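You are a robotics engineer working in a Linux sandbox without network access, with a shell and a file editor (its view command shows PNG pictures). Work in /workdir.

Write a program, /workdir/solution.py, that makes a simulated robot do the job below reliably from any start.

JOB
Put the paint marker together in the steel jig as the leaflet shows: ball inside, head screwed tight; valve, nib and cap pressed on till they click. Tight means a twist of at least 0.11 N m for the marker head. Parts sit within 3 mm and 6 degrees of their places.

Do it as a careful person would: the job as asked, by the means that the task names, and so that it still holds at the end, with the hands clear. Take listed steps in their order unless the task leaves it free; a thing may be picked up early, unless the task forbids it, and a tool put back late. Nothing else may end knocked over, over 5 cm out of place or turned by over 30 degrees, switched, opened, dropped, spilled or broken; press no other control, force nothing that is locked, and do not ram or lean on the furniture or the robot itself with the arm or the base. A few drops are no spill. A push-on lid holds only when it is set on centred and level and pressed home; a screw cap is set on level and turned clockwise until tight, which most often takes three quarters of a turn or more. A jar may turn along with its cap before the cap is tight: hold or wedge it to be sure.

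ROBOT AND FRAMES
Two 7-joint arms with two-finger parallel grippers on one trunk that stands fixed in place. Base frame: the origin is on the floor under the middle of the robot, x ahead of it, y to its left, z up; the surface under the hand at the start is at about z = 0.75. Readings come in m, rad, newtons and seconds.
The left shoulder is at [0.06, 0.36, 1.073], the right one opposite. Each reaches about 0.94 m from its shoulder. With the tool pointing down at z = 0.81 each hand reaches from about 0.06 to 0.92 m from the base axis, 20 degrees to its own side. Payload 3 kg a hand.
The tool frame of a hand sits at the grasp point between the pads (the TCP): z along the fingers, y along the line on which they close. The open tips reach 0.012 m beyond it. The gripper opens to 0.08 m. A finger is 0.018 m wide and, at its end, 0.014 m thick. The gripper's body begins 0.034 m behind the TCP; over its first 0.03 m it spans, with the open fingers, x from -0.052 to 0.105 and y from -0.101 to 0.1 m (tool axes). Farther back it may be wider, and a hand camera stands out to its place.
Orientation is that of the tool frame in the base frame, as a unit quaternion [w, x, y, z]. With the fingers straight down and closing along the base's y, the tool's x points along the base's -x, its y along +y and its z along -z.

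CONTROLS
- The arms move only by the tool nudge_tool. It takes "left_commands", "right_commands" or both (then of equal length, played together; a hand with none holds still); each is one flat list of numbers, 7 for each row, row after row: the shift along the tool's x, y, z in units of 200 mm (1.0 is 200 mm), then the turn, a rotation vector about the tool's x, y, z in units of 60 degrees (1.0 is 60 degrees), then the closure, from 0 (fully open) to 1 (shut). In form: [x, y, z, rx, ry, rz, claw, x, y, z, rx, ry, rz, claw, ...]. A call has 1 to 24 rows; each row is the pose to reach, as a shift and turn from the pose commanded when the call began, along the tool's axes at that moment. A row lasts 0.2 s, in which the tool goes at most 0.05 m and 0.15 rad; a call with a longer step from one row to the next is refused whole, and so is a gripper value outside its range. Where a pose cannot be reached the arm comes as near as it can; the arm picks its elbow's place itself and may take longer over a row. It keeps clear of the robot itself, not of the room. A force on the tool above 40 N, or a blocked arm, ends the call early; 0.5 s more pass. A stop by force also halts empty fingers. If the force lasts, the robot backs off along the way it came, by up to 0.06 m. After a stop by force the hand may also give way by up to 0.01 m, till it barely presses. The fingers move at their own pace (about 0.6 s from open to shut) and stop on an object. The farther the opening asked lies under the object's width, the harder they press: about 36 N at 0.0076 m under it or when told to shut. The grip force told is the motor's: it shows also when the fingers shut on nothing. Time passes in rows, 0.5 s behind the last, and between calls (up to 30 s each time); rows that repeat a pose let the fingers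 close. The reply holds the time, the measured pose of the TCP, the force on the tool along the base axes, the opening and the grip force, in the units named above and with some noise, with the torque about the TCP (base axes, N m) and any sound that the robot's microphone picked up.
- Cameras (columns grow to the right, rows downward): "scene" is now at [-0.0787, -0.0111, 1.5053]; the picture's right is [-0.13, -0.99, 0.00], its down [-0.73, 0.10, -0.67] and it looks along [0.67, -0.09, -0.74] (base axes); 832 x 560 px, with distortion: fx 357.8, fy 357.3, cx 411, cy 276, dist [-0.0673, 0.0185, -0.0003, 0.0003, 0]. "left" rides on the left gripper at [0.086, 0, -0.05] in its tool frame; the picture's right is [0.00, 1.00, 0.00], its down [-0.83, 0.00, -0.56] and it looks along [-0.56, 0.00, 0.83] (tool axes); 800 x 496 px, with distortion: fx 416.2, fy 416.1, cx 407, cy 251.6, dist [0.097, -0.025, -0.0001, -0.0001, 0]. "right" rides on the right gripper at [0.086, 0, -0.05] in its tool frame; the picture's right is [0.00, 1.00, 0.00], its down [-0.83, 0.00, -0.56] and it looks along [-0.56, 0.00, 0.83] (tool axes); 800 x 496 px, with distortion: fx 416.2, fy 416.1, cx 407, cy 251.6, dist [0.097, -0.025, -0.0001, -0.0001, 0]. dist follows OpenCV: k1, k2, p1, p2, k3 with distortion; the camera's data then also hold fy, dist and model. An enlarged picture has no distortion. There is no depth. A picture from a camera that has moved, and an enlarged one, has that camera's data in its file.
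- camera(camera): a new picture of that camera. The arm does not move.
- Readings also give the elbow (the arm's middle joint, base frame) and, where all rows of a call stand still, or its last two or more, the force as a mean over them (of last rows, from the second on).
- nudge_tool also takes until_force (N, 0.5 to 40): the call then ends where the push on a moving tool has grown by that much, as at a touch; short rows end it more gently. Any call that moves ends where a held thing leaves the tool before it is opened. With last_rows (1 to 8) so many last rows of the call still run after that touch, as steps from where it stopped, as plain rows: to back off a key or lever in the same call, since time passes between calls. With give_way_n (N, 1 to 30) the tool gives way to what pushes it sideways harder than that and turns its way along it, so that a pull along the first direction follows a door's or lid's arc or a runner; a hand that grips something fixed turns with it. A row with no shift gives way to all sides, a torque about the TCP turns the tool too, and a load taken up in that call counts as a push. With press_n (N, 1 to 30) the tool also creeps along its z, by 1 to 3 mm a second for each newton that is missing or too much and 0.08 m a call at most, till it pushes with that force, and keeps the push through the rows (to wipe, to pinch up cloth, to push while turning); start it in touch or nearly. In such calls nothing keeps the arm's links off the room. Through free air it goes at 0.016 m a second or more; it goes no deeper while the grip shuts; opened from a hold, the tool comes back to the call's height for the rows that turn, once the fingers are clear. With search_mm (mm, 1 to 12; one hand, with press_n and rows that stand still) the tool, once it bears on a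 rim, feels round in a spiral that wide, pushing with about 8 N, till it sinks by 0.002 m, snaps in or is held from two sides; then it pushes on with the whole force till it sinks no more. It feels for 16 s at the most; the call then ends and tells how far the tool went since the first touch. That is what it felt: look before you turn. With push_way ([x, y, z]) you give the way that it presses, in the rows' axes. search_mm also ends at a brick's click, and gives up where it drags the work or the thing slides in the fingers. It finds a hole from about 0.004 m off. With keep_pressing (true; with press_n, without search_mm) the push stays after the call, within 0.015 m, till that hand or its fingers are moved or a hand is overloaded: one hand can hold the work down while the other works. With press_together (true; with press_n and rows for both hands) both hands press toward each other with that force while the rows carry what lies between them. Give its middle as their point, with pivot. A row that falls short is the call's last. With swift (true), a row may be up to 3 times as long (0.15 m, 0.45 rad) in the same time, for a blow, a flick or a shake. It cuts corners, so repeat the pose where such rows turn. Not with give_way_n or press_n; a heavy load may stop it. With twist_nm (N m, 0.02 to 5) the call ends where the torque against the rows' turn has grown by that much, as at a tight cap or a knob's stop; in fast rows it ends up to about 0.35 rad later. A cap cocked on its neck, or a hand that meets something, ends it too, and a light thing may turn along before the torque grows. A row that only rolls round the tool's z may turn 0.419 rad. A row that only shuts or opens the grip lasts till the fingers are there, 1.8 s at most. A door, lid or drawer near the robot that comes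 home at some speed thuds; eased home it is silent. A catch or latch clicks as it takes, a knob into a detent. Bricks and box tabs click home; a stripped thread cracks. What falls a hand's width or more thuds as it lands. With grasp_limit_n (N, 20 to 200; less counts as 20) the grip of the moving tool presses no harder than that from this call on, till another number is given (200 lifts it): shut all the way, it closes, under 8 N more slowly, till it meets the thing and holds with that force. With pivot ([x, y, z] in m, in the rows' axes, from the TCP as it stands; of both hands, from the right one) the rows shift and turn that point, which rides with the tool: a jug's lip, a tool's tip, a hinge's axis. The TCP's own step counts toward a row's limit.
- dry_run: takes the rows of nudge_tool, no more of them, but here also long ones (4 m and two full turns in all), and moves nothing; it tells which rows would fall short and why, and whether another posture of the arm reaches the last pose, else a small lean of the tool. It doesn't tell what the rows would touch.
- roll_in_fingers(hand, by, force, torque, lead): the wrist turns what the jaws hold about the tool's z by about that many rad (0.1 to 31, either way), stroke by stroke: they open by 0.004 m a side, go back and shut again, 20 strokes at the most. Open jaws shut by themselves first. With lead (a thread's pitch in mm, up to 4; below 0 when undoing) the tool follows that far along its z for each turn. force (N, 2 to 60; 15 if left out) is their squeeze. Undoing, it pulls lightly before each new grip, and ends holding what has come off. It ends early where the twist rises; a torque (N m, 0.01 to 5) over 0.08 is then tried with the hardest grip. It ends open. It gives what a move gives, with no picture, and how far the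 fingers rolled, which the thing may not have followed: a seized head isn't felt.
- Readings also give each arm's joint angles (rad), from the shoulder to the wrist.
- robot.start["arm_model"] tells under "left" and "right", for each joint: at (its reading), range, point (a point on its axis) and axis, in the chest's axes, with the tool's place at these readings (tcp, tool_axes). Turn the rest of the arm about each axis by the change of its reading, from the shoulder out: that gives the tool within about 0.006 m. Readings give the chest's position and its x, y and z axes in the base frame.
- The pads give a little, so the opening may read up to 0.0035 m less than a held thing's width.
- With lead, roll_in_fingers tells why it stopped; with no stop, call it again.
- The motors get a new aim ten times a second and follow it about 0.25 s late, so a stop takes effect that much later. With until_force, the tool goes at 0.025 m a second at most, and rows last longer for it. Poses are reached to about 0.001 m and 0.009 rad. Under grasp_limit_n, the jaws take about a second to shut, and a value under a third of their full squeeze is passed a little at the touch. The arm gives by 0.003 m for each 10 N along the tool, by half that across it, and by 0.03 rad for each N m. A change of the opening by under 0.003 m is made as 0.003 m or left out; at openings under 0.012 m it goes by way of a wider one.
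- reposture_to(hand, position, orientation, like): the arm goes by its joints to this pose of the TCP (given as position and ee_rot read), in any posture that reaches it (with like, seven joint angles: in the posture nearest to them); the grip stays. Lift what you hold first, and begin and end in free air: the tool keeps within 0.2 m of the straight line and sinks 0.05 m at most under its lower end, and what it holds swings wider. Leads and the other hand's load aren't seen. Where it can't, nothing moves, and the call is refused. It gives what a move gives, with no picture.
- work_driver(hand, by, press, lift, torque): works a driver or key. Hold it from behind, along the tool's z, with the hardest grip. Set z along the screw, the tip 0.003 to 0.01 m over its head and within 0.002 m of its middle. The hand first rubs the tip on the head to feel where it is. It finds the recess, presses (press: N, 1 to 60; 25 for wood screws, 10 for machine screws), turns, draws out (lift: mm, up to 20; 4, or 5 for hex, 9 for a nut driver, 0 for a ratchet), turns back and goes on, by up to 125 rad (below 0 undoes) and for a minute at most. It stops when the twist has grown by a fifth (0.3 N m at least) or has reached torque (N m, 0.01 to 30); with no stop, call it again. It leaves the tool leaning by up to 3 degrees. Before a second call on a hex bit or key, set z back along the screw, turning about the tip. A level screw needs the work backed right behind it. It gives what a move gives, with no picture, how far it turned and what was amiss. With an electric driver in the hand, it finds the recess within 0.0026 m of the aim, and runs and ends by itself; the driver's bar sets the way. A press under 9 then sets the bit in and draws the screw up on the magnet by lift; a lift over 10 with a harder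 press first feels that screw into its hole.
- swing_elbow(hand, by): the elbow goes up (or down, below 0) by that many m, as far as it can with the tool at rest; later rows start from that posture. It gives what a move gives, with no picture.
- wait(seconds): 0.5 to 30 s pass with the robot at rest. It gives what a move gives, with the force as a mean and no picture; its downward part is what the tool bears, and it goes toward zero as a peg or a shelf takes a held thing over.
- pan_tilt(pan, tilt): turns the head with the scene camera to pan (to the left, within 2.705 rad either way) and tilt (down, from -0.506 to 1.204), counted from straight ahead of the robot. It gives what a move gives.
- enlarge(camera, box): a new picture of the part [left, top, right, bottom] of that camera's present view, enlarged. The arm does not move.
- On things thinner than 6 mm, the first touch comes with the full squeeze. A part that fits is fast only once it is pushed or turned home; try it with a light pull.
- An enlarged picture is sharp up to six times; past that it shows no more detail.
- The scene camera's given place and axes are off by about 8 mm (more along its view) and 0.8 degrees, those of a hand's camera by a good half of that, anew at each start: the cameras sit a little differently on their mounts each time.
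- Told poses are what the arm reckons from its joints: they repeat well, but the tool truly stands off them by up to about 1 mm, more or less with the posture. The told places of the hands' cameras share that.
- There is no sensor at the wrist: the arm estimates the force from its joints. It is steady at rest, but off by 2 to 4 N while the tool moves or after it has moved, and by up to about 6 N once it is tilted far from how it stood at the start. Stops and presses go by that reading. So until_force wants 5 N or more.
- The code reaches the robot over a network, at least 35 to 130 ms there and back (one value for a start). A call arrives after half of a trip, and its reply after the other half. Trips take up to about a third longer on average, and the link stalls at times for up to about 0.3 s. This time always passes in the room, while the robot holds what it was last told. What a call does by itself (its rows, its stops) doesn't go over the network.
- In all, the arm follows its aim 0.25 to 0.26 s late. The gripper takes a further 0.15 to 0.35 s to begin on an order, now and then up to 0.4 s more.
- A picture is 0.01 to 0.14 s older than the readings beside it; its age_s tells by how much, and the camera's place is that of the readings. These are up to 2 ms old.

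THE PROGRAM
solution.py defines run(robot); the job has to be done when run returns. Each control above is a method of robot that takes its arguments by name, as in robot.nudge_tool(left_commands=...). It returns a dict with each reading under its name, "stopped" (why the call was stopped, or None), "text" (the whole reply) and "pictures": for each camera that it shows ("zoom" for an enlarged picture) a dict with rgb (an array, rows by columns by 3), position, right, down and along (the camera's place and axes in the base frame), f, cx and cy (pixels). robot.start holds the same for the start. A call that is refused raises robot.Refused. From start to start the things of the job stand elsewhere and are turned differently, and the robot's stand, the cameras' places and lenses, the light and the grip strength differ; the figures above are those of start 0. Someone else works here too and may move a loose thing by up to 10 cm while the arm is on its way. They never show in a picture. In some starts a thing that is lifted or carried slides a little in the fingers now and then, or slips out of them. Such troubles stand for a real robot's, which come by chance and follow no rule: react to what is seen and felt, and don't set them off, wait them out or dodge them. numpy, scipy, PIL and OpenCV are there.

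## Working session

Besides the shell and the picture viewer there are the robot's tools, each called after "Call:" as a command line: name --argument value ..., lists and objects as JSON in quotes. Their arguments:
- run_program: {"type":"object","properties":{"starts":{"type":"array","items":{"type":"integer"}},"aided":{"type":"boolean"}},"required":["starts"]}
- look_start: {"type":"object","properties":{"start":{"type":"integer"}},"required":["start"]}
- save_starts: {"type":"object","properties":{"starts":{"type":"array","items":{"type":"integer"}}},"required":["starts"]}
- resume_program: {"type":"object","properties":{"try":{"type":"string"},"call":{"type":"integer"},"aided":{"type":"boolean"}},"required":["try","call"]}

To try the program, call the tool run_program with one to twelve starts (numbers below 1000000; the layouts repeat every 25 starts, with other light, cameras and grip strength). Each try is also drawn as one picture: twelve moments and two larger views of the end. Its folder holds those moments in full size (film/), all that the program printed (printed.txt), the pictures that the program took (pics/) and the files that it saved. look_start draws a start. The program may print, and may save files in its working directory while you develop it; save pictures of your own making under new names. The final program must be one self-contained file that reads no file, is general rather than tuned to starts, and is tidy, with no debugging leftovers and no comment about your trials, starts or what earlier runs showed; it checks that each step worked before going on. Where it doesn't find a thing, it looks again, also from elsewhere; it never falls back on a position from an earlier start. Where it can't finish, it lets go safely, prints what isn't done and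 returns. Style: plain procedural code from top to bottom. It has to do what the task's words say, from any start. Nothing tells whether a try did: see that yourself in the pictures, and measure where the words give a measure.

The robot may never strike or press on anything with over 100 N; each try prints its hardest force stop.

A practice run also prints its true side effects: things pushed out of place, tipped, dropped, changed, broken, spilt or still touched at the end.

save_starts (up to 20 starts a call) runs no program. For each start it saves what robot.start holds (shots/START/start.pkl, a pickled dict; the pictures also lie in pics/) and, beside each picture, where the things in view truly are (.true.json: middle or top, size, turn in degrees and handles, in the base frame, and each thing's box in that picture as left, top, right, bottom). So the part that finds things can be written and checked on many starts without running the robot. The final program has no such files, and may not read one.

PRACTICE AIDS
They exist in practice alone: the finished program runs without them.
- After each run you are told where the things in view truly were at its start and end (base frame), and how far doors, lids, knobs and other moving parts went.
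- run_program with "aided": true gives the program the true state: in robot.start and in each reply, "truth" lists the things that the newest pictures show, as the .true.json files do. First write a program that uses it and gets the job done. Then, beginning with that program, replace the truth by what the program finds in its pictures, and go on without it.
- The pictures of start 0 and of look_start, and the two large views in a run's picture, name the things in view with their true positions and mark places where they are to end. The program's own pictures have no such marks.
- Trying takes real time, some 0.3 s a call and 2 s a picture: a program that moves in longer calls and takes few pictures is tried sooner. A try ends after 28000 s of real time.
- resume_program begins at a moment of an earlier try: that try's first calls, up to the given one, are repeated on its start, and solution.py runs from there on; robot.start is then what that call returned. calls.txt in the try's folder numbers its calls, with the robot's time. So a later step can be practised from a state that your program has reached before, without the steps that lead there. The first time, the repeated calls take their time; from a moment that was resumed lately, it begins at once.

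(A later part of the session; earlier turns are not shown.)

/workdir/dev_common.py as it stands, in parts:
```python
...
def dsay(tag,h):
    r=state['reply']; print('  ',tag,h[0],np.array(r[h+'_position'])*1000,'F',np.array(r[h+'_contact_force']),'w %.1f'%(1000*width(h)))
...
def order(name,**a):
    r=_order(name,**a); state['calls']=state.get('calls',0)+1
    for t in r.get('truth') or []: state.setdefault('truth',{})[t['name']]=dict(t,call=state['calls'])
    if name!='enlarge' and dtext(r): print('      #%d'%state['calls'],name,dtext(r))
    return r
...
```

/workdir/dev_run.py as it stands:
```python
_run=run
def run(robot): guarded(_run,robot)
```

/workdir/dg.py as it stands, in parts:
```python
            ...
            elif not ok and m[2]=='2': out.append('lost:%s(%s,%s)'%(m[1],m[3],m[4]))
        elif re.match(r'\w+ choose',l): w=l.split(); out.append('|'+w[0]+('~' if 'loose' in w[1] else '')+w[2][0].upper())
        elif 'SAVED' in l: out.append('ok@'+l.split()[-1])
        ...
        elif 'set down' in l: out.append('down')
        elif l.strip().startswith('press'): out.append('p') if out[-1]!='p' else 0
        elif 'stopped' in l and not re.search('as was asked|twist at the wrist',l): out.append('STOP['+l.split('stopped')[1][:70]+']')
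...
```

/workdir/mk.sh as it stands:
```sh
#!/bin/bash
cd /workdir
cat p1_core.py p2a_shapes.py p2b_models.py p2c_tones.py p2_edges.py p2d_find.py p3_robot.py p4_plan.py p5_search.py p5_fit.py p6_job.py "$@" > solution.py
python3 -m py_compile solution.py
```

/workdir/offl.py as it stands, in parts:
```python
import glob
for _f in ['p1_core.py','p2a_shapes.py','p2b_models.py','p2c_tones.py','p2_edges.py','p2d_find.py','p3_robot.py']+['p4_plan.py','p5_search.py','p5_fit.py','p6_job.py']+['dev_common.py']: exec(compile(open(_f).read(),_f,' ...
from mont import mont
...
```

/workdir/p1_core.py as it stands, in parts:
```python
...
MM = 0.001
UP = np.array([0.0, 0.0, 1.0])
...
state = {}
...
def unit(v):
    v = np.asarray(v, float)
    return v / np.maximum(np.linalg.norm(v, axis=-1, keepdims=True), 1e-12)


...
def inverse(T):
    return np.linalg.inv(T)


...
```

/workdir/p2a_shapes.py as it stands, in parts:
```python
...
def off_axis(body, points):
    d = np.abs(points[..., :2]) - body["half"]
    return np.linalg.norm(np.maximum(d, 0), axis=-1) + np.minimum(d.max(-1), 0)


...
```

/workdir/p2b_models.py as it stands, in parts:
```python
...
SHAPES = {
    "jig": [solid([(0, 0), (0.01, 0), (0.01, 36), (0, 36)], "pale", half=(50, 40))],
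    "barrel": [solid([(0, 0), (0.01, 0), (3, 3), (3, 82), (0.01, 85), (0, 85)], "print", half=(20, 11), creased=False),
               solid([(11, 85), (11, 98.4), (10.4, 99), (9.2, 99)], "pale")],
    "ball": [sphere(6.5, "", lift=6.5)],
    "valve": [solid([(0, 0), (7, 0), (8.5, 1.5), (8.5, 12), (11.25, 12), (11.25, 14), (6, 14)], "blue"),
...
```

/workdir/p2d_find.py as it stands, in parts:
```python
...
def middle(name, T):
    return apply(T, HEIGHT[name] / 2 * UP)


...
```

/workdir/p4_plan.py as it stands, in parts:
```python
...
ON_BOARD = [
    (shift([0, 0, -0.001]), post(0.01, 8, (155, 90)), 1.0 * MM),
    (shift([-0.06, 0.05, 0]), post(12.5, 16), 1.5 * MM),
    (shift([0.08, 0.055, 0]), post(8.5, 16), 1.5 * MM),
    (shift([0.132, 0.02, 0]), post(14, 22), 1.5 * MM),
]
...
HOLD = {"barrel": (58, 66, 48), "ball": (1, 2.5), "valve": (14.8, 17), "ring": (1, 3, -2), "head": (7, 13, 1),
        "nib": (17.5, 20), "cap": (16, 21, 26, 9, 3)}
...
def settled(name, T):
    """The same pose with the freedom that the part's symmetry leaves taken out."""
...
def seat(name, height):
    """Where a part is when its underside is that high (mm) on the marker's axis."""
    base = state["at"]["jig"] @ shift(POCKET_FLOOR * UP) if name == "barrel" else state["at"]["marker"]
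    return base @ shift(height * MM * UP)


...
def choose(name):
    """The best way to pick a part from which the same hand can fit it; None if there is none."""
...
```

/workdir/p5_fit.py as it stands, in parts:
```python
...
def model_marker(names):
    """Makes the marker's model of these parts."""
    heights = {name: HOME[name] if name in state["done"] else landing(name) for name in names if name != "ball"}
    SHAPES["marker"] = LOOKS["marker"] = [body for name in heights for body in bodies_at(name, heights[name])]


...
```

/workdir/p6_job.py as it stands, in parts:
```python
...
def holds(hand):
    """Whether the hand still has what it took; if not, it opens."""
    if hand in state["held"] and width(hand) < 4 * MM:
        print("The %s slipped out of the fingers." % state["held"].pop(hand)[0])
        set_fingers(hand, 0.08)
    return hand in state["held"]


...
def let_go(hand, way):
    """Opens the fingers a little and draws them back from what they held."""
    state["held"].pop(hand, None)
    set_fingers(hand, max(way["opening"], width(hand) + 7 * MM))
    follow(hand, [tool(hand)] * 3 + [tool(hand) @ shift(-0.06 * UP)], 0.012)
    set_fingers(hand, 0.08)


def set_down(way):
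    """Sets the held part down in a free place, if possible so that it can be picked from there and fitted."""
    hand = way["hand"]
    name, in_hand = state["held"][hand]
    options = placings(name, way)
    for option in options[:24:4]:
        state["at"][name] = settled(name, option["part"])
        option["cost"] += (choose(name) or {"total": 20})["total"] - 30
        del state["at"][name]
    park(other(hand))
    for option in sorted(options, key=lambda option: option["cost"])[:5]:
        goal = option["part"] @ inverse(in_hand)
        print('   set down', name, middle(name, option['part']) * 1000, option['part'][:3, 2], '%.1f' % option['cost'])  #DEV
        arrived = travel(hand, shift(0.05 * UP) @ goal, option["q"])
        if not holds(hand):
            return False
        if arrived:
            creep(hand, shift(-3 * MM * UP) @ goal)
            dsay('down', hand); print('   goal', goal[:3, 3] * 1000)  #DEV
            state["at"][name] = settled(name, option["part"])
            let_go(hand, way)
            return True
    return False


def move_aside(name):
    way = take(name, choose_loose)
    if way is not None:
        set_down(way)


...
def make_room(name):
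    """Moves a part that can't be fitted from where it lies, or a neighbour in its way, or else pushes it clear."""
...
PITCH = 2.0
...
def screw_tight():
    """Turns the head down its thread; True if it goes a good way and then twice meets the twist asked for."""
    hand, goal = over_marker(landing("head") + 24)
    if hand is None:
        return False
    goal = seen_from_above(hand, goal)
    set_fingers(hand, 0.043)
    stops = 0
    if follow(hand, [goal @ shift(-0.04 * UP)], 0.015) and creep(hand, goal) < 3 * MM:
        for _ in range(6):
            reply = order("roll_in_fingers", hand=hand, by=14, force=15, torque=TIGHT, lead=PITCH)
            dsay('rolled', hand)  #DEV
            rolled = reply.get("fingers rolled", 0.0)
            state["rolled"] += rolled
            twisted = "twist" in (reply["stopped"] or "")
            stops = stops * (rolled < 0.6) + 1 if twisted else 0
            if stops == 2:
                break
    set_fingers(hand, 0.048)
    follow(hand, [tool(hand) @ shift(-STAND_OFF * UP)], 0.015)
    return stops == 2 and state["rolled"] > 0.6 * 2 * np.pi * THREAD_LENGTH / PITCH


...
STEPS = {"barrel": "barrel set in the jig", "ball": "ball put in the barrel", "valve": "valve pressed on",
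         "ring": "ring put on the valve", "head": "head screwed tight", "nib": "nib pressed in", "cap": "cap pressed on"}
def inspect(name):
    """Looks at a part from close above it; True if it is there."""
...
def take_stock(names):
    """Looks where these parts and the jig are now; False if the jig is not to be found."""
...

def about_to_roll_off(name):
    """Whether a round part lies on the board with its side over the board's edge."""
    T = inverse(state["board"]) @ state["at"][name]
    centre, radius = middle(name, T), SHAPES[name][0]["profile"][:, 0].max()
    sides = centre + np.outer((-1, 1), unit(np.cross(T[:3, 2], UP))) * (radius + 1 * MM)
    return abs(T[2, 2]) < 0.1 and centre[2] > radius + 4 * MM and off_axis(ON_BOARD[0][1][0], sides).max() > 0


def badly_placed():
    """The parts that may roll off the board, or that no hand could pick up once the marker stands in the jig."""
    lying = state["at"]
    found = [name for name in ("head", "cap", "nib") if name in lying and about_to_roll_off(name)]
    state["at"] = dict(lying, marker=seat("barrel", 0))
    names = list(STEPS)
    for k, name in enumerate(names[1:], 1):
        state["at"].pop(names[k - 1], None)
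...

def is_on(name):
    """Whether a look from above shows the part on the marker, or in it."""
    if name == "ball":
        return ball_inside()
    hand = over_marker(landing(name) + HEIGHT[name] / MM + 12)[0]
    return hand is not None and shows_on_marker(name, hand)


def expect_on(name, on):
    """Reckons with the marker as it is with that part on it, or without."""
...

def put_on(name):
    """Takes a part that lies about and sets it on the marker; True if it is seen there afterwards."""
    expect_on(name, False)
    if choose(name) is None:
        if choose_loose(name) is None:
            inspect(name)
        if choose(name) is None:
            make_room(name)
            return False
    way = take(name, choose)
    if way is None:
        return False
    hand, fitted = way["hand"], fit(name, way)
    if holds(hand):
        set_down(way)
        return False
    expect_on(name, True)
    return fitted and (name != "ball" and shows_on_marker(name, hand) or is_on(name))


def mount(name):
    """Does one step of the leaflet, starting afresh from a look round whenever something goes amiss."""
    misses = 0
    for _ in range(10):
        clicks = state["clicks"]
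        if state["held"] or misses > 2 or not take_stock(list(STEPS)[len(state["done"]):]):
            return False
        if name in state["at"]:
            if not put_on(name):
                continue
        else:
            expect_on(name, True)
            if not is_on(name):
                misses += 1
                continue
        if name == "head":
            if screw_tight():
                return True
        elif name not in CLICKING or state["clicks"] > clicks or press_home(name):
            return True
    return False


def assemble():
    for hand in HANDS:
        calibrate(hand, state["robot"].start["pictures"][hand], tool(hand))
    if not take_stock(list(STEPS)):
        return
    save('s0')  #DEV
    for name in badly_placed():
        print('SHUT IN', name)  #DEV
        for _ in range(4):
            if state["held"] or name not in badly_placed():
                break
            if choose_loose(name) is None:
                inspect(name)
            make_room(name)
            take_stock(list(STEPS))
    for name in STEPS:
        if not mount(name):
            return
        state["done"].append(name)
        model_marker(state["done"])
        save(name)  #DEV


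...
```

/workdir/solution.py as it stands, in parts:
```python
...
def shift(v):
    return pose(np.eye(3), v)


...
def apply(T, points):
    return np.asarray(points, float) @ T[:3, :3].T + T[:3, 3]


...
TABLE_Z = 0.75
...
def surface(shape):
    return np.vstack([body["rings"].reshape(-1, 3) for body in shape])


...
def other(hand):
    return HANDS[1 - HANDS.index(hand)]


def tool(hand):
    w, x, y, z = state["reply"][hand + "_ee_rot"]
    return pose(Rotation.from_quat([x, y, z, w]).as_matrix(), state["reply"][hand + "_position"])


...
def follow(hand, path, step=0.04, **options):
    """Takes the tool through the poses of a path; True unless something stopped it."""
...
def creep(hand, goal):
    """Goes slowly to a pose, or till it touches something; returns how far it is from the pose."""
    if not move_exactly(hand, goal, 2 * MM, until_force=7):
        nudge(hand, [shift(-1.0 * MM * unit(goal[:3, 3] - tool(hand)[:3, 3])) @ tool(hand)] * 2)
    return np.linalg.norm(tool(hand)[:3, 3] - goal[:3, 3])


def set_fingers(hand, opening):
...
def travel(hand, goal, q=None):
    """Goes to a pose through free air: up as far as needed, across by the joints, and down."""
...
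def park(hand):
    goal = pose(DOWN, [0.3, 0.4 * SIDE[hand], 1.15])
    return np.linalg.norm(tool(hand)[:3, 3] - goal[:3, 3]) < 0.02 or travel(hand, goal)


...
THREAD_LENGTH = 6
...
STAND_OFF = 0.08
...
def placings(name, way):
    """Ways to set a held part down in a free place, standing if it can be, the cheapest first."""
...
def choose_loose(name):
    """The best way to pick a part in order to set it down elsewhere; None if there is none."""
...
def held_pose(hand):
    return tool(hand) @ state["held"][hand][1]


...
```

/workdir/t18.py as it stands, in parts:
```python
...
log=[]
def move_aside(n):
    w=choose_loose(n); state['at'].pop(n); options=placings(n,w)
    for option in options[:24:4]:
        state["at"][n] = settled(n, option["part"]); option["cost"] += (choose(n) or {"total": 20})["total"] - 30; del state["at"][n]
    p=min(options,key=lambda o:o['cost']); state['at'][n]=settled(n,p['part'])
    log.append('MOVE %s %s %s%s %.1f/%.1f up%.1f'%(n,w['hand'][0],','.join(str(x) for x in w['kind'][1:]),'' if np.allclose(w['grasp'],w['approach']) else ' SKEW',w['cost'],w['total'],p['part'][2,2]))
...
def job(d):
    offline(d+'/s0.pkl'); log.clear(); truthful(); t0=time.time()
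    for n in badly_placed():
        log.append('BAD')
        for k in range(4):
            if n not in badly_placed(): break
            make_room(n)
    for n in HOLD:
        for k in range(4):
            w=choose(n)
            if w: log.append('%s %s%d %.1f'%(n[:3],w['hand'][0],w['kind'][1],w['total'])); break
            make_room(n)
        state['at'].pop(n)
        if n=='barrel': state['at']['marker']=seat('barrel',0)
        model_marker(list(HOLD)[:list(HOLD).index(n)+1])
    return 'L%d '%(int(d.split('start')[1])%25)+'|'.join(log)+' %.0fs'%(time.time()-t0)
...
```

```bash
cd /workdir && python3 - <<'EOF'
s=open('p6_job.py').read()
s=s.replace('''def set_down(way):''','''def in_its_turn(name, T, chooser):
    """The chooser's way for a part at that pose, once the parts before it have gone into the marker."""
    present, earlier = state["at"], list(HOLD)[:list(HOLD).index(name)]
    state["at"] = {part: U for part, U in present.items() if part not in earlier} | {name: T}
    if earlier:
        state["at"].setdefault("marker", seat("barrel", 0))
    model_marker(earlier)
    way = chooser(name)
    state["at"] = present
    model_marker(state["done"])
    return way


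def set_down(way):''')
s=s.replace('''        state["at"][name] = settled(name, option["part"])
        option["cost"] += (choose(name) or {"total": 20})["total"] - 30
        del state["at"][name]
''','''        option["cost"] += (in_its_turn(name, settled(name, option["part"]), choose) or {"total": 20})["total"] - 30
''')
a=s.index("def about_to_roll_off(name):"); b=s.index("def is_on(name):")
s=s[:a]+'''def about_to_roll_off(name):
    """Whether a round part lies on the board with its side over the board's edge."""
    T = inverse(state["board"]) @ state["at"][name]
    centre, radius = middle(name, T), SHAPES[name][0]["profile"][:, 0].max()
    sides = centre + np.outer((-1, 1), unit(np.cross(T[:3, 2], UP))) * (radius + 1 * MM)
    return abs(T[2, 2]) < 0.1 and centre[2] > radius + 4 * MM and off_axis(ON_BOARD[0][1][0], sides).max() > 0


def badly_placed(name):
    """Whether a part may roll off the board, or no hand could pick it up with the marker standing in the jig."""
    return name in state["at"] and (name in ("head", "nib", "cap") and about_to_roll_off(name) or not any(
        in_its_turn(name, state["at"][name], chooser) for chooser in (choose, choose_loose)))


'''+s[b:]
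s=s.replace('''    for name in badly_placed():
        print('SHUT IN', name)  #DEV
        for _ in range(4):
            if state["held"] or name not in badly_placed():
                break
''','''    for name in list(STEPS)[1:]:
        for _ in range(4):
            if state["held"] or not badly_placed(name):
                break
            print('SHUT IN', name)  #DEV
''')
open('p6_job.py','w').write(s)
s=open('t18.py').read()
s=s.replace('''        state["at"][n] = settled(n, option["part"]); option["cost"] += (choose(n) or {"total": 20})["total"] - 30; del state["at"][n]''','''        option["cost"] += (in_its_turn(n,settled(n,option["part"]),choose) or {"total": 20})["total"] - 30''')
s=s.replace('''    for n in badly_placed():
        log.append('BAD')
        for k in range(4):
            if n not in badly_placed(): break
''','''    for n in list(HOLD)[1:]:
        for k in range(4):
            if not badly_placed(n): break
            log.append('BAD')
''').replace("        model_marker(list(HOLD)[:list(HOLD).index(n)+1])","        state['done']=list(HOLD)[:list(HOLD).index(n)+1]; model_marker(state['done'])")
open('t18.py','w').write(s)
EOF
OMP_NUM_THREADS=1 timeout 575 python3 t18.py
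```

```text
L0 MOVE barrel r 75,0,0 1.2/1.5 up1.0|bar l0 1.3|bal r0 1.8|MOVE valve r 90,2.5,0 1.9/2.7 up0.0|val l-40 2.5|rin l0 1.7|hea l-60 2.3|nib l-50 2.9|MOVE cap r ends,7 2.3/3.1 up0.0|cap r-40 2.1 47s
L1 BAD|MOVE nib l 90,2.5,0 1.5/2.4 up0.0|bar r-15 1.4|bal r0 1.8|val l-15 1.8|rin l0 1.7|hea r-60 2.2|nib l-40 2.6|MOVE cap l -105,0,0 1.2/2.0 up0.0|cap r-50 2.2 38s
L2 BAD|MOVE cap r 90,0,0 1.2/1.9 up0.0|bar l0 1.3|bal r0 1.9|val r-50 3.3|rin l0 1.7|hea l-60 2.2|MOVE nib r ends,5 2.1/2.9 up0.0|nib l-50 3.0|cap l-40 2.0 39s
L3 BAD|MOVE nib l 90,2.5,0 1.8/2.7 up0.0|MOVE barrel r 75,0,90 1.3/1.7 up1.0|bar l0 1.3|bal l-15 1.9|val l0 1.8|rin l-15 1.9|hea r-40 2.2|nib l-50 2.8|MOVE cap l ends,7 2.3/3.0 up0.0|cap r-40 2.0 45s
L4 BAD|MOVE head l 60,0,0 1.2/1.5 up1.0|MOVE barrel r -105,0,90 1.2/3.5 up0.0|bar l-40 2.1|bal r0 1.8|val r0 1.9|rin r-15 1.9|hea r0 1.3|MOVE nib l ends,5 2.1/2.9 up0.0|nib l-40 2.7|cap r-60 2.3 53s
L5 bar r0 1.4|bal r0 1.8|val r0 1.8|rin l0 1.7|hea r-50 2.2|nib r-40 2.8|cap l-50 2.3 17s
L6 bar r-15 1.6|bal r0 1.8|val l-30 2.2|rin l-30 2.5|MOVE head r -120,0,0 1.8/2.5 up0.0|hea l-40 2.2|nib l-50 2.8|cap l-75 4.5 28s
L7 MOVE barrel r 75,0,90 1.3/1.8 up1.0|bar r0 1.3|bal l-15 1.8|MOVE valve l -90,-2.5,0 1.5/2.2 up0.0|val l-40 2.4|rin r0 1.7|hea r-40 2.0|MOVE nib l ends,3 2.7/3.5 up0.0|nib l-50 2.8|cap r-50 2.2 45s
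L8 bar l-40 2.2|bal l0 1.8|val l0 1.8|rin l0 1.6|MOVE head r 105,0,0 1.2/1.9 up0.0|hea r-50 2.1|MOVE nib r -105,-5,0 2.0/2.8 up0.0|nib r-75 3.6|cap l-40 1.9 47s
L9 BAD|MOVE head r 90,0,0 1.2/1.9 up0.0|bar r-15 1.5|bal r-15 2.1|val l-15 1.8|rin l0 1.7|hea r-50 2.1|MOVE nib l -90,-2.5,0 1.5/2.4 up0.0|nib l-50 2.8|cap r-60 2.4 43s
L10 bar r0 1.3|bal l0 1.8|val l0 1.8|rin l-15 1.8|hea r-50 2.2|nib l-50 3.2|cap r-40 2.4 15s
L11 BAD|MOVE barrel r 45,0,90 1.5/1.6 up1.0|BAD|MOVE valve r 150,2.5,0 3.1/5.9 up-0.4|BAD|MOVE head l 90,0,0 1.2/1.9 up0.0|BAD|MOVE nib l -90,-2.5,0 1.5/2.4 up0.0|bar r0 1.4|bal r0 1.8|MOVE valve l -105,-2.5,0 1.4/2.2 up0.0|val l-40 2.4|rin r-15 2.0|hea l-40 1.9|nib l-40 2.6|cap l-75 3.4 82s
L12 bar r0 1.3|bal l-15 1.9|val r0 1.8|rin r0 1.7|hea r-40 2.0|nib r-40 3.3|cap l-40 2.0 17s
L13 BAD|MOVE head l 60,2.5,0 1.6/1.9 up1.0|bar l0 1.3|bal l0 1.8|val l-15 1.8|rin l0 1.7|hea l0 1.3|MOVE nib l 90,2.5,0 1.5/2.4 up0.0|nib l-50 2.8|cap l-60 2.2 36s
L14 bar l-15 1.4|bal l0 1.8|val l-15 1.8|rin l0 1.7|MOVE head l 135,0,0 1.3/2.1 up0.0|hea r-40 2.1|MOVE nib l ends,5 2.2/2.9 up0.0|nib l-40 2.6|cap l-60 2.6 34s
L15 BAD|MOVE head r -90,0,0 1.2/1.9 up0.0|bar l0 1.3|bal l-30 2.2|val l0 1.8|rin l0 1.7|hea r-40 2.1|nib l-75 3.5|cap l-50 2.1 23s
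L16 bar l-40 2.3|bal l-15 1.8|val l-15 1.8|rin r-15 1.8|hea l-40 2.2|nib r-40 2.8|MOVE cap l -105,0,0 1.2/2.0 up0.0|cap l-40 2.0 24s
L17 bar r0 1.3|bal r0 1.8|val r0 1.8|rin r-15 1.9|hea r-40 2.1|nib r-40 2.8|cap r-40 2.0 16s
L19 MOVE barrel r 75,0,0 1.2/1.6 up1.0|bar l0 1.3|bal l-15 2.2|val l-30 2.2|rin r-50 2.6|MOVE head r 120,0,0 1.3/2.1 up0.0|hea l-40 2.2|nib r-50 2.9|MOVE cap l ends,7 2.3/3.1 up0.0|cap l-40 2.0 36s
L20 BAD|MOVE cap l -90,0,0 1.2/1.9 up0.0|bar r-15 1.5|bal l0 1.8|val r0 1.8|rin l0 1.7|hea l60 3.1|nib r-75 3.5|cap l-40 2.1 26s
L21 BAD|MOVE head l -90,0,0 1.2/1.9 up0.0|MOVE barrel r -120,0,90 1.3/3.6 up0.0|bar l-40 2.2|bal l0 1.8|val l-15 1.8|rin l0 1.7|hea l-40 2.0|nib r-75 4.9|cap r-60 2.2 28s
L23 bar r0 1.3|bal l0 1.8|val l0 1.8|rin r-30 1.8|MOVE head r -105,0,0 1.3/2.1 up0.0|hea l-40 2.2|nib r-50 3.2|cap r-60 2.3 22s
L24 BAD|MOVE cap l -90,0,0 1.2/1.9 up0.0|bar r0 1.3|bal r0 1.8|val r-15 1.8|rin r0 1.7|hea r-40 2.1|nib r-50 3.2|cap l-40 1.9 24s
```

```bash
cd /workdir && python3 - <<'EOF'
s=open('p6_job.py').read()
a=s.index("def set_down(way):"); b=s.index("def move_aside(name):")
s=s[:a]+'''def set_down(way):
    """Sets the held part down in a free place, best so that it can be fitted from there, or else where it lay."""
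    hand = way["hand"]
    name, in_hand = state["held"][hand]
    options = placings(name, way)
    for option in options[:24:4]:
        option["cost"] += (in_its_turn(name, settled(name, option["part"]), choose) or {"total": 20})["total"] - 30
    goals = [(option["part"] @ inverse(in_hand), option["q"]) for option in sorted(options, key=lambda o: o["cost"])[:5]]
    park(other(hand))
    for goal, q in goals + [(way["pose"], way["q"])]:
        print('   set down', name, middle(name, goal @ in_hand) * 1000, (goal @ in_hand)[:3, 2])  #DEV
        if not holds(hand) or travel(hand, shift(0.05 * UP) @ goal, q):
            break
    if holds(hand):
        lowest = apply(held_pose(hand), surface(SHAPES[name]))[:, 2].min()
        creep(hand, shift((TABLE_Z - 3 * MM - lowest) * UP) @ tool(hand))
        dsay('down', hand); print('   goal', goal[:3, 3] * 1000)  #DEV
        state["at"][name] = settled(name, held_pose(hand))
        let_go(hand, way)


'''+s[b:]
s=s.replace('''def put_on(name):
    """Takes a part that lies about and sets it on the marker; True if it is seen there afterwards."""
    expect_on(name, False)
    if choose(name) is None:
        if choose_loose(name) is None:
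            inspect(name)
        if choose(name) is None:
            make_room(name)
            return False
''','''def put_on(name, choosy):
    """Takes a part that lies about and sets it on the marker; True if it is seen there afterwards.

    One that lies so that it can't be fitted (or, if choosy, only awkwardly) is just moved to a better place.
    """
    expect_on(name, False)
    direct = choose(name)
    if direct is None or (choosy and direct["total"] > 4):
        loose = choose_loose(name)
        if direct is None and loose is None:
            inspect(name)
            direct = choose(name)
        if direct is None or (loose is not None and loose["total"] < direct["total"] - 0.5):
            make_room(name)
            return False
''')
s=s.replace('''    for _ in range(10):
        clicks = state["clicks"]
        if state["held"] or misses > 2 or not take_stock(list(STEPS)[len(state["done"]):]):
            return False
        if name in state["at"]:
            if not put_on(name):''','''    for attempt in range(12):
        clicks = state["clicks"]
        if misses > 2 or not take_stock(list(STEPS)[len(state["done"]):]):
            return False
        if name in state["at"]:
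            if not put_on(name, attempt == 0):''')
s=s.replace('''            if state["held"] or not badly_placed(name):''','''            if not badly_placed(name):''')
s=s.replace('''    set_fingers(hand, 0.048)
    follow(hand, [tool(hand) @ shift(-STAND_OFF * UP)], 0.015)
    return stops == 2 and state["rolled"] > 0.6 * 2 * np.pi * THREAD_LENGTH / PITCH
''','''    cocked = stops == 2 and state["rolled"] < 0.6 * 2 * np.pi * THREAD_LENGTH / PITCH
    if cocked:
        order("roll_in_fingers", hand=hand, by=-state["rolled"] - 1.5, force=30, lead=-PITCH)
        state["rolled"] = 0.0
    set_fingers(hand, 0.048)
    follow(hand, [tool(hand) @ shift(-STAND_OFF * UP)], 0.015)
    return stops == 2 and not cocked
''')
s=s.replace('''    """Turns the head down its thread; True if it goes a good way and then twice meets the twist asked for."""''','''    """Turns the head down its thread; True if it goes a good way and then twice meets the twist asked for.

    A head that binds early is undone again, so that it can settle level.
    """''')
open('p6_job.py','w').write(s)
EOF
sed -i "s/elif l.strip().startswith('press')/elif re.match(r'\\\\s+held \\\\d (0.[012]\\\\d)',l): out.append('held'+l.split()[2])\n        elif re.match(r'\\\\s+base \\\\w+ (0.[01]\\\\d)',l): out.append('base'+l.split()[2])\n        elif l.strip().startswith('press')/; s/('~' if 'loose' in w\[1\] else '')/('~' if 'loose' in w[1] else '>' if 'push' in w[1] else '')/" dg.py; python3 dg.py 025 49; ./mk.sh dev_common.py dev_run.py; python3 -m pyflakes solution.py 2>/dev/null | head
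```

```text
start49 L24: J[0.57,-0.64,0.28] ok@91 !nib1(-2,1,-1 107/74) |barrelR NOTE neck -0.00 ok@233 |ballR <thud> NOTE neck 1.10 ok@292 |valveR <snap> ok@368 |ringR ok@435 |headR ok@520 |nibR <snap> ok@593 |capL <snap> shows40/0.56 ok@663 The marker is put together.
```

Call:
run_program --starts '[101,102,103,104,106,107,108,109,110,111,118,119]' --aided true

```text
start 101: the program ran to its end; ended at 933 s after 584 calls; force stops 0; side effects: none; picture: runs/028_start101/film.png
truly, at the start (base frame, m): steel jig middle [0.612, -0.009, 0.776], turned 175.0 degrees; marker barrel middle [0.78, -0.032, 0.807], turned 54.0 degrees; mixing ball middle [0.501, 0.027, 0.764], turned -21.0 degrees; yellow flow ring middle [0.679, 0.114, 0.762], turned 29.0 degrees; marker valve middle [0.782, 0.062, 0.773], turned -174.0 degrees; marker head middle [0.507, 0.128, 0.774], turned -66.0 degrees; marker nib middle [0.745, 0.135, 0.765], turned 102.0 degrees; marker cap middle [0.505, -0.021, 0.772], turned -5.0 degrees; paint marker leaflet middle [0.65, -0.348, 0.883], turned -180.0 degrees; paint marker board middle [0.63, 0.05, 0.761], turned -180.0 degrees; purple tape roll middle [0.468, -0.211, 0.772], turned 0.0 degrees
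truly, at the end (base frame, m): steel jig middle [0.612, -0.009, 0.776], turned 175.0 degrees; marker barrel middle [0.612, -0.01, 0.819], turned 175.0 degrees; mixing ball middle [0.614, -0.011, 0.78], turned 101.0 degrees; yellow flow ring middle [0.611, -0.01, 0.876], turned 56.0 degrees; marker valve middle [0.612, -0.01, 0.87], turned 169.0 degrees; marker head middle [0.612, -0.01, 0.879], turned -20.0 degrees; marker nib middle [0.612, -0.01, 0.905], turned 54.0 degrees; marker cap middle [0.612, -0.01, 0.909], turned -46.0 degrees

start 102: the program ran to its end; ended at 1033 s after 639 calls; force stops 0; side effects: none; picture: runs/028_start102/film.png
truly, at the start (base frame, m): steel jig middle [0.649, 0.108, 0.776], turned -80.0 degrees; marker barrel middle [0.77, 0.065, 0.807], turned -1.0 degrees; mixing ball middle [0.715, 0.0, 0.756], turned 96.0 degrees; yellow flow ring middle [0.539, 0.107, 0.762], turned 174.0 degrees; marker valve middle [0.777, -0.013, 0.761], turned 172.0 degrees; marker head middle [0.488, -0.01, 0.768], turned -52.0 degrees; marker nib middle [0.453, 0.145, 0.757], turned 165.0 degrees; marker cap middle [0.495, 0.191, 0.772], turned -171.0 degrees; paint marker leaflet middle [0.65, -0.298, 0.883], turned -180.0 degrees; purple tape roll middle [0.468, -0.161, 0.772], turned 0.0 degrees; paint marker board middle [0.63, 0.1, 0.761], turned 180.0 degrees
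truly, at the end (base frame, m): steel jig middle [0.649, 0.108, 0.776], turned -80.0 degrees; marker barrel middle [0.65, 0.108, 0.819], turned -79.0 degrees; marker valve middle [0.65, 0.108, 0.87], turned -10.0 degrees; marker head middle [0.65, 0.108, 0.879], turned 38.0 degrees; marker cap middle [0.65, 0.108, 0.909], turned -96.0 degrees

start 103: the program ran to its end; ended at 1191 s after 782 calls; force stops 0; side effects: marker cap on the floor; picture: runs/028_start103/film.png
truly, at the start (base frame, m): steel jig middle [0.693, 0.03, 0.776], turned 10.0 degrees; marker barrel middle [0.773, -0.055, 0.764], turned -9.0 degrees; mixing ball middle [0.727, 0.1, 0.764], turned 95.0 degrees; yellow flow ring middle [0.683, 0.104, 0.762], turned 155.0 degrees; marker valve middle [0.763, 0.172, 0.771], turned -8.0 degrees; marker head middle [0.588, 0.058, 0.774], turned 61.0 degrees; marker nib middle [0.628, 0.186, 0.765], turned 58.0 degrees; marker cap middle [0.807, 0.091, 0.772], turned 95.0 degrees; paint marker leaflet middle [0.7, -0.298, 0.883], turned -180.0 degrees; purple tape roll middle [0.518, -0.161, 0.772], turned 0.0 degrees; paint marker board middle [0.68, 0.1, 0.761], turned -180.0 degrees
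truly, at the end (base frame, m): steel jig middle [0.693, 0.03, 0.776], turned 10.0 degrees; marker barrel middle [0.693, 0.03, 0.819], turned 10.0 degrees; mixing ball middle [0.695, 0.029, 0.78], turned -145.0 degrees; yellow flow ring middle [0.693, 0.03, 0.876], turned -121.0 degrees; marker valve middle [0.693, 0.03, 0.87], turned 171.0 degrees; marker head middle [0.693, 0.03, 0.879], turned -140.0 degrees; marker nib middle [0.693, 0.03, 0.905], turned 18.0 degrees; marker cap middle [0.778, 0.884, 0.015], turned -84.0 degrees

start 104: the program ran to its end; ended at 1100 s after 654 calls; force stops 0; side effects: none; picture: runs/028_start104/film.png
truly, at the start (base frame, m): steel jig middle [0.666, -0.176, 0.776], turned -13.0 degrees; marker barrel middle [0.849, -0.176, 0.764], turned 92.0 degrees; mixing ball middle [0.572, -0.187, 0.764], turned 54.0 degrees; yellow flow ring middle [0.784, -0.032, 0.762], turned -36.0 degrees; marker valve middle [0.726, -0.093, 0.771], turned 157.0 degrees; marker head middle [0.536, -0.022, 0.774], turned 75.0 degrees; marker nib middle [0.598, -0.089, 0.765], turned 116.0 degrees; marker cap middle [0.591, -0.012, 0.772], turned 176.0 degrees; purple tape roll middle [0.468, -0.361, 0.772], turned 0.0 degrees; paint marker leaflet middle [0.65, -0.498, 0.883], turned -180.0 degrees; paint marker board middle [0.63, -0.1, 0.761], turned 180.0 degrees
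truly, at the end (base frame, m): steel jig middle [0.666, -0.176, 0.776], turned -13.0 degrees; marker barrel middle [0.667, -0.175, 0.819], turned -12.0 degrees; yellow flow ring middle [0.666, -0.175, 0.876], turned -6.0 degrees; marker valve middle [0.667, -0.176, 0.87], turned 115.0 degrees; marker head middle [0.667, -0.176, 0.879], turned 19.0 degrees; marker nib middle [0.667, -0.176, 0.905], turned -41.0 degrees; marker cap middle [0.667, -0.176, 0.909], turned -28.0 degrees

start 106: the program ran to its end; ended at 949 s after 603 calls; force stops 0; side effects: none; picture: runs/028_start106/film.png
truly, at the start (base frame, m): steel jig middle [0.751, -0.128, 0.776], turned 162.0 degrees; marker barrel middle [0.848, -0.11, 0.807], turned -180.0 degrees; mixing ball middle [0.667, -0.034, 0.764], turned -35.0 degrees; yellow flow ring middle [0.849, 0.008, 0.762], turned 72.0 degrees; marker valve middle [0.77, -0.049, 0.771], turned -78.0 degrees; marker head middle [0.649, -0.099, 0.774], turned -147.0 degrees; marker nib middle [0.582, -0.043, 0.765], turned 148.0 degrees; marker cap middle [0.725, 0.006, 0.772], turned 169.0 degrees; purple tape roll middle [0.568, -0.311, 0.772], turned 0.0 degrees; paint marker leaflet middle [0.75, -0.448, 0.883], turned -180.0 degrees; paint marker board middle [0.73, -0.05, 0.761], turned -180.0 degrees
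truly, at the end (base frame, m): steel jig middle [0.751, -0.128, 0.776], turned 162.0 degrees; marker barrel middle [0.75, -0.129, 0.819], turned -18.0 degrees; mixing ball middle [0.748, -0.13, 0.78], turned 116.0 degrees; yellow flow ring middle [0.75, -0.128, 0.876], turned 80.0 degrees; marker valve middle [0.75, -0.129, 0.87], turned -67.0 degrees; marker head middle [0.75, -0.129, 0.879], turned -50.0 degrees; marker nib middle [0.75, -0.129, 0.905], turned 142.0 degrees; marker cap middle [0.75, -0.129, 0.909], turned 80.0 degrees

start 107: the program ran to its end; ended at 974 s after 622 calls; force stops 0; side effects: none; picture: runs/028_start107/film.png
truly, at the start (base frame, m): steel jig middle [0.616, 0.005, 0.775], turned -177.0 degrees; marker barrel middle [0.751, -0.054, 0.764], turned -28.0 degrees; mixing ball middle [0.759, 0.189, 0.764], turned 157.0 degrees; yellow flow ring middle [0.596, 0.091, 0.762], turned 25.0 degrees; marker valve middle [0.858, 0.163, 0.761], turned 89.0 degrees; marker head middle [0.428, 0.045, 0.766], turned -2.0 degrees; marker nib middle [0.659, 0.203, 0.757], turned 101.0 degrees; marker cap middle [0.711, 0.143, 0.773], turned 77.0 degrees; paint marker leaflet middle [0.7, -0.298, 0.883], turned -180.0 degrees; purple tape roll middle [0.518, -0.161, 0.772], turned 0.0 degrees; paint marker board middle [0.68, 0.1, 0.761], turned 180.0 degrees
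truly, at the end (base frame, m): steel jig middle [0.618, 0.002, 0.774], turned 180.0 degrees; marker barrel middle [0.618, -0.006, 0.817], turned 1.0 degrees; mixing ball middle [0.615, -0.002, 0.778], turned -152.0 degrees; yellow flow ring middle [0.618, -0.017, 0.872], turned 77.0 degrees; marker valve middle [0.618, -0.015, 0.867], turned 20.0 degrees; marker head middle [0.618, -0.017, 0.876], turned 11.0 degrees; marker nib middle [0.618, -0.021, 0.901], turned 9.0 degrees; marker cap middle [0.618, -0.022, 0.905], turned 31.0 degrees

start 108: the program ran to its end; ended at 1091 s after 693 calls; force stops 0; side effects: none; picture: runs/028_start108/film.png
truly, at the start (base frame, m): steel jig middle [0.541, -0.075, 0.776], turned 144.0 degrees; marker barrel middle [0.745, 0.151, 0.764], turned -171.0 degrees; mixing ball middle [0.59, 0.07, 0.764], turned 55.0 degrees; yellow flow ring middle [0.675, 0.088, 0.763], turned 92.0 degrees; marker valve middle [0.718, -0.012, 0.771], turned -155.0 degrees; marker head middle [0.52, 0.043, 0.774], turned -166.0 degrees; marker nib middle [0.814, -0.091, 0.758], turned -11.0 degrees; marker cap middle [0.355, 0.039, 0.765], turned -178.0 degrees; purple tape roll middle [0.468, -0.261, 0.772], turned 0.0 degrees; paint marker leaflet middle [0.65, -0.398, 0.883], turned -180.0 degrees; paint marker board middle [0.63, 0.0, 0.761], turned 180.0 degrees
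truly, at the end (base frame, m): steel jig middle [0.54, -0.075, 0.776], turned 143.0 degrees; marker barrel middle [0.54, -0.075, 0.819], turned -37.0 degrees; mixing ball middle [0.54, -0.077, 0.78], turned -70.0 degrees; yellow flow ring middle [0.54, -0.074, 0.876], turned -137.0 degrees; marker valve middle [0.54, -0.075, 0.87], turned -178.0 degrees; marker head middle [0.54, -0.075, 0.879], turned 8.0 degrees; marker nib middle [0.54, -0.075, 0.905], turned 108.0 degrees; marker cap middle [0.54, -0.075, 0.909], turned -53.0 degrees

start 109: the program ran to its end; ended at 928 s after 597 calls; force stops 0; side effects: none; picture: runs/028_start109/film.png
truly, at the start (base frame, m): steel jig middle [0.658, -0.082, 0.776], turned -65.0 degrees; marker barrel middle [0.829, -0.075, 0.807], turned 166.0 degrees; mixing ball middle [0.61, 0.098, 0.756], turned 100.0 degrees; yellow flow ring middle [0.541, 0.049, 0.762], turned -173.0 degrees; marker valve middle [0.775, 0.015, 0.771], turned 46.0 degrees; marker head middle [0.546, -0.077, 0.774], turned 138.0 degrees; marker nib middle [0.729, 0.044, 0.765], turned 99.0 degrees; marker cap middle [0.589, 0.02, 0.772], turned 135.0 degrees; purple tape roll middle [0.518, -0.261, 0.772], turned 0.0 degrees; paint marker leaflet middle [0.7, -0.398, 0.883], turned -180.0 degrees; paint marker board middle [0.68, 0.0, 0.761], turned -180.0 degrees
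truly, at the end (base frame, m): steel jig middle [0.658, -0.082, 0.776], turned -66.0 degrees; marker barrel middle [0.658, -0.082, 0.819], turned -65.0 degrees; mixing ball middle [0.658, -0.084, 0.78], turned -147.0 degrees; yellow flow ring middle [0.658, -0.082, 0.876], turned 51.0 degrees; marker valve middle [0.658, -0.082, 0.87], turned 40.0 degrees; marker head middle [0.658, -0.082, 0.879], turned 148.0 degrees; marker nib middle [0.658, -0.082, 0.905], turned -23.0 degrees; marker cap middle [0.658, -0.082, 0.909], turned 67.0 degrees

start 110: the program ran to its end; ended at 994 s after 593 calls; force stops 0; side effects: none; picture: runs/028_start110/film.png
truly, at the start (base frame, m): steel jig middle [0.63, -0.09, 0.776], turned -180.0 degrees; marker barrel middle [0.742, -0.103, 0.807], turned 104.0 degrees; mixing ball middle [0.522, 0.005, 0.764], turned 179.0 degrees; yellow flow ring middle [0.763, 0.012, 0.762], turned -72.0 degrees; marker valve middle [0.653, -0.019, 0.771], turned -160.0 degrees; marker head middle [0.546, 0.149, 0.766], turned -83.0 degrees; marker nib middle [0.465, 0.048, 0.757], turned 128.0 degrees; marker cap middle [0.502, -0.125, 0.772], turned 31.0 degrees; purple tape roll middle [0.468, -0.311, 0.772], turned 0.0 degrees; paint marker leaflet middle [0.65, -0.448, 0.883], turned -180.0 degrees; paint marker board middle [0.63, -0.05, 0.761], turned -180.0 degrees
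truly, at the end (base frame, m): steel jig middle [0.631, -0.09, 0.776], turned 180.0 degrees; marker barrel middle [0.631, -0.09, 0.819], turned 179.0 degrees; yellow flow ring middle [0.631, -0.09, 0.876], turned -49.0 degrees; marker valve middle [0.631, -0.09, 0.87], turned -73.0 degrees; marker head middle [0.631, -0.09, 0.879], turned -44.0 degrees; marker cap middle [0.631, -0.09, 0.909], turned 57.0 degrees

start 111: the program ran to its end; ended at 1403 s after 786 calls; force stops 0; side effects: none; picture: runs/028_start111/film.png
truly, at the start (base frame, m): steel jig middle [0.691, -0.149, 0.775], turned -125.0 degrees; marker barrel middle [0.805, -0.116, 0.807], turned 171.0 degrees; mixing ball middle [0.592, -0.057, 0.764], turned 157.0 degrees; yellow flow ring middle [0.776, -0.03, 0.762], turned 3.0 degrees; marker valve middle [0.871, -0.017, 0.76], turned 27.0 degrees; marker head middle [0.592, 0.027, 0.774], turned -76.0 degrees; marker nib middle [0.532, 0.02, 0.765], turned -15.0 degrees; marker cap middle [0.668, -0.01, 0.772], turned -29.0 degrees; paint marker leaflet middle [0.7, -0.448, 0.883], turned -180.0 degrees; purple tape roll middle [0.518, -0.311, 0.772], turned 0.0 degrees; paint marker board middle [0.68, -0.05, 0.761], turned 180.0 degrees
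truly, at the end (base frame, m): steel jig middle [0.691, -0.15, 0.775], turned -125.0 degrees; marker barrel middle [0.692, -0.154, 0.818], turned -125.0 degrees; mixing ball middle [0.692, -0.154, 0.779], turned 49.0 degrees; yellow flow ring middle [0.691, -0.161, 0.874], turned 18.0 degrees; marker valve middle [0.692, -0.16, 0.868], turned 74.0 degrees; marker head middle [0.692, -0.161, 0.878], turned 146.0 degrees; marker nib middle [0.692, -0.164, 0.903], turned 139.0 degrees; marker cap middle [0.692, -0.164, 0.907], turned 93.0 degrees

start 118: the program ran to its end; ended at 979 s after 616 calls; force stops 0; side effects: none; picture: runs/028_start118/film.png
truly, at the start (base frame, m): steel jig middle [0.761, -0.035, 0.776], turned 97.0 degrees; marker barrel middle [0.485, -0.031, 0.807], turned -32.0 degrees; mixing ball middle [0.479, 0.07, 0.765], turned -55.0 degrees; yellow flow ring middle [0.663, 0.146, 0.759], turned 20.0 degrees; marker valve middle [0.816, 0.077, 0.761], turned -30.0 degrees; marker head middle [0.614, 0.099, 0.774], turned 162.0 degrees; marker nib middle [0.734, 0.047, 0.765], turned 49.0 degrees; marker cap middle [0.532, 0.104, 0.773], turned 4.0 degrees; purple tape roll middle [0.468, -0.211, 0.772], turned 0.0 degrees; paint marker leaflet middle [0.65, -0.348, 0.883], turned -180.0 degrees; paint marker board middle [0.63, 0.05, 0.761], turned 180.0 degrees
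truly, at the end (base frame, m): steel jig middle [0.762, -0.035, 0.776], turned 94.0 degrees; marker barrel middle [0.762, -0.036, 0.819], turned 94.0 degrees; mixing ball middle [0.763, -0.037, 0.78], turned 97.0 degrees; yellow flow ring middle [0.762, -0.036, 0.875], turned -87.0 degrees; marker valve middle [0.762, -0.036, 0.87], turned -12.0 degrees; marker head middle [0.762, -0.036, 0.879], turned 139.0 degrees; marker nib middle [0.762, -0.036, 0.904], turned 150.0 degrees; marker cap middle [0.762, -0.036, 0.909], turned 143.0 degrees

start 119: the program ran to its end; ended at 1070 s after 652 calls; force stops 0; side effects: none; picture: runs/028_start119/film.png
truly, at the start (base frame, m): steel jig middle [0.68, -0.04, 0.776], turned -180.0 degrees; marker barrel middle [0.795, -0.144, 0.773], turned -74.0 degrees; mixing ball middle [0.613, 0.098, 0.756], turned -17.0 degrees; yellow flow ring middle [0.514, 0.063, 0.76], turned -91.0 degrees; marker valve middle [0.771, -0.001, 0.771], turned -72.0 degrees; marker head middle [0.584, -0.063, 0.774], turned -128.0 degrees; marker nib middle [0.692, 0.119, 0.757], turned -106.0 degrees; marker cap middle [0.662, 0.038, 0.773], turned 101.0 degrees; purple tape roll middle [0.518, -0.261, 0.772], turned 0.0 degrees; paint marker leaflet middle [0.7, -0.398, 0.883], turned -180.0 degrees; paint marker board middle [0.68, 0.0, 0.761], turned -180.0 degrees
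truly, at the end (base frame, m): steel jig middle [0.681, -0.04, 0.776], turned 180.0 degrees; marker barrel middle [0.681, -0.04, 0.819], turned 1.0 degrees; mixing ball middle [0.684, -0.038, 0.78], turned -79.0 degrees; marker valve middle [0.681, -0.04, 0.87], turned -11.0 degrees; marker head middle [0.681, -0.04, 0.879], turned -39.0 degrees; marker nib middle [0.681, -0.04, 0.905], turned 151.0 degrees; marker cap middle [0.681, -0.04, 0.909], turned 122.0 degrees
```

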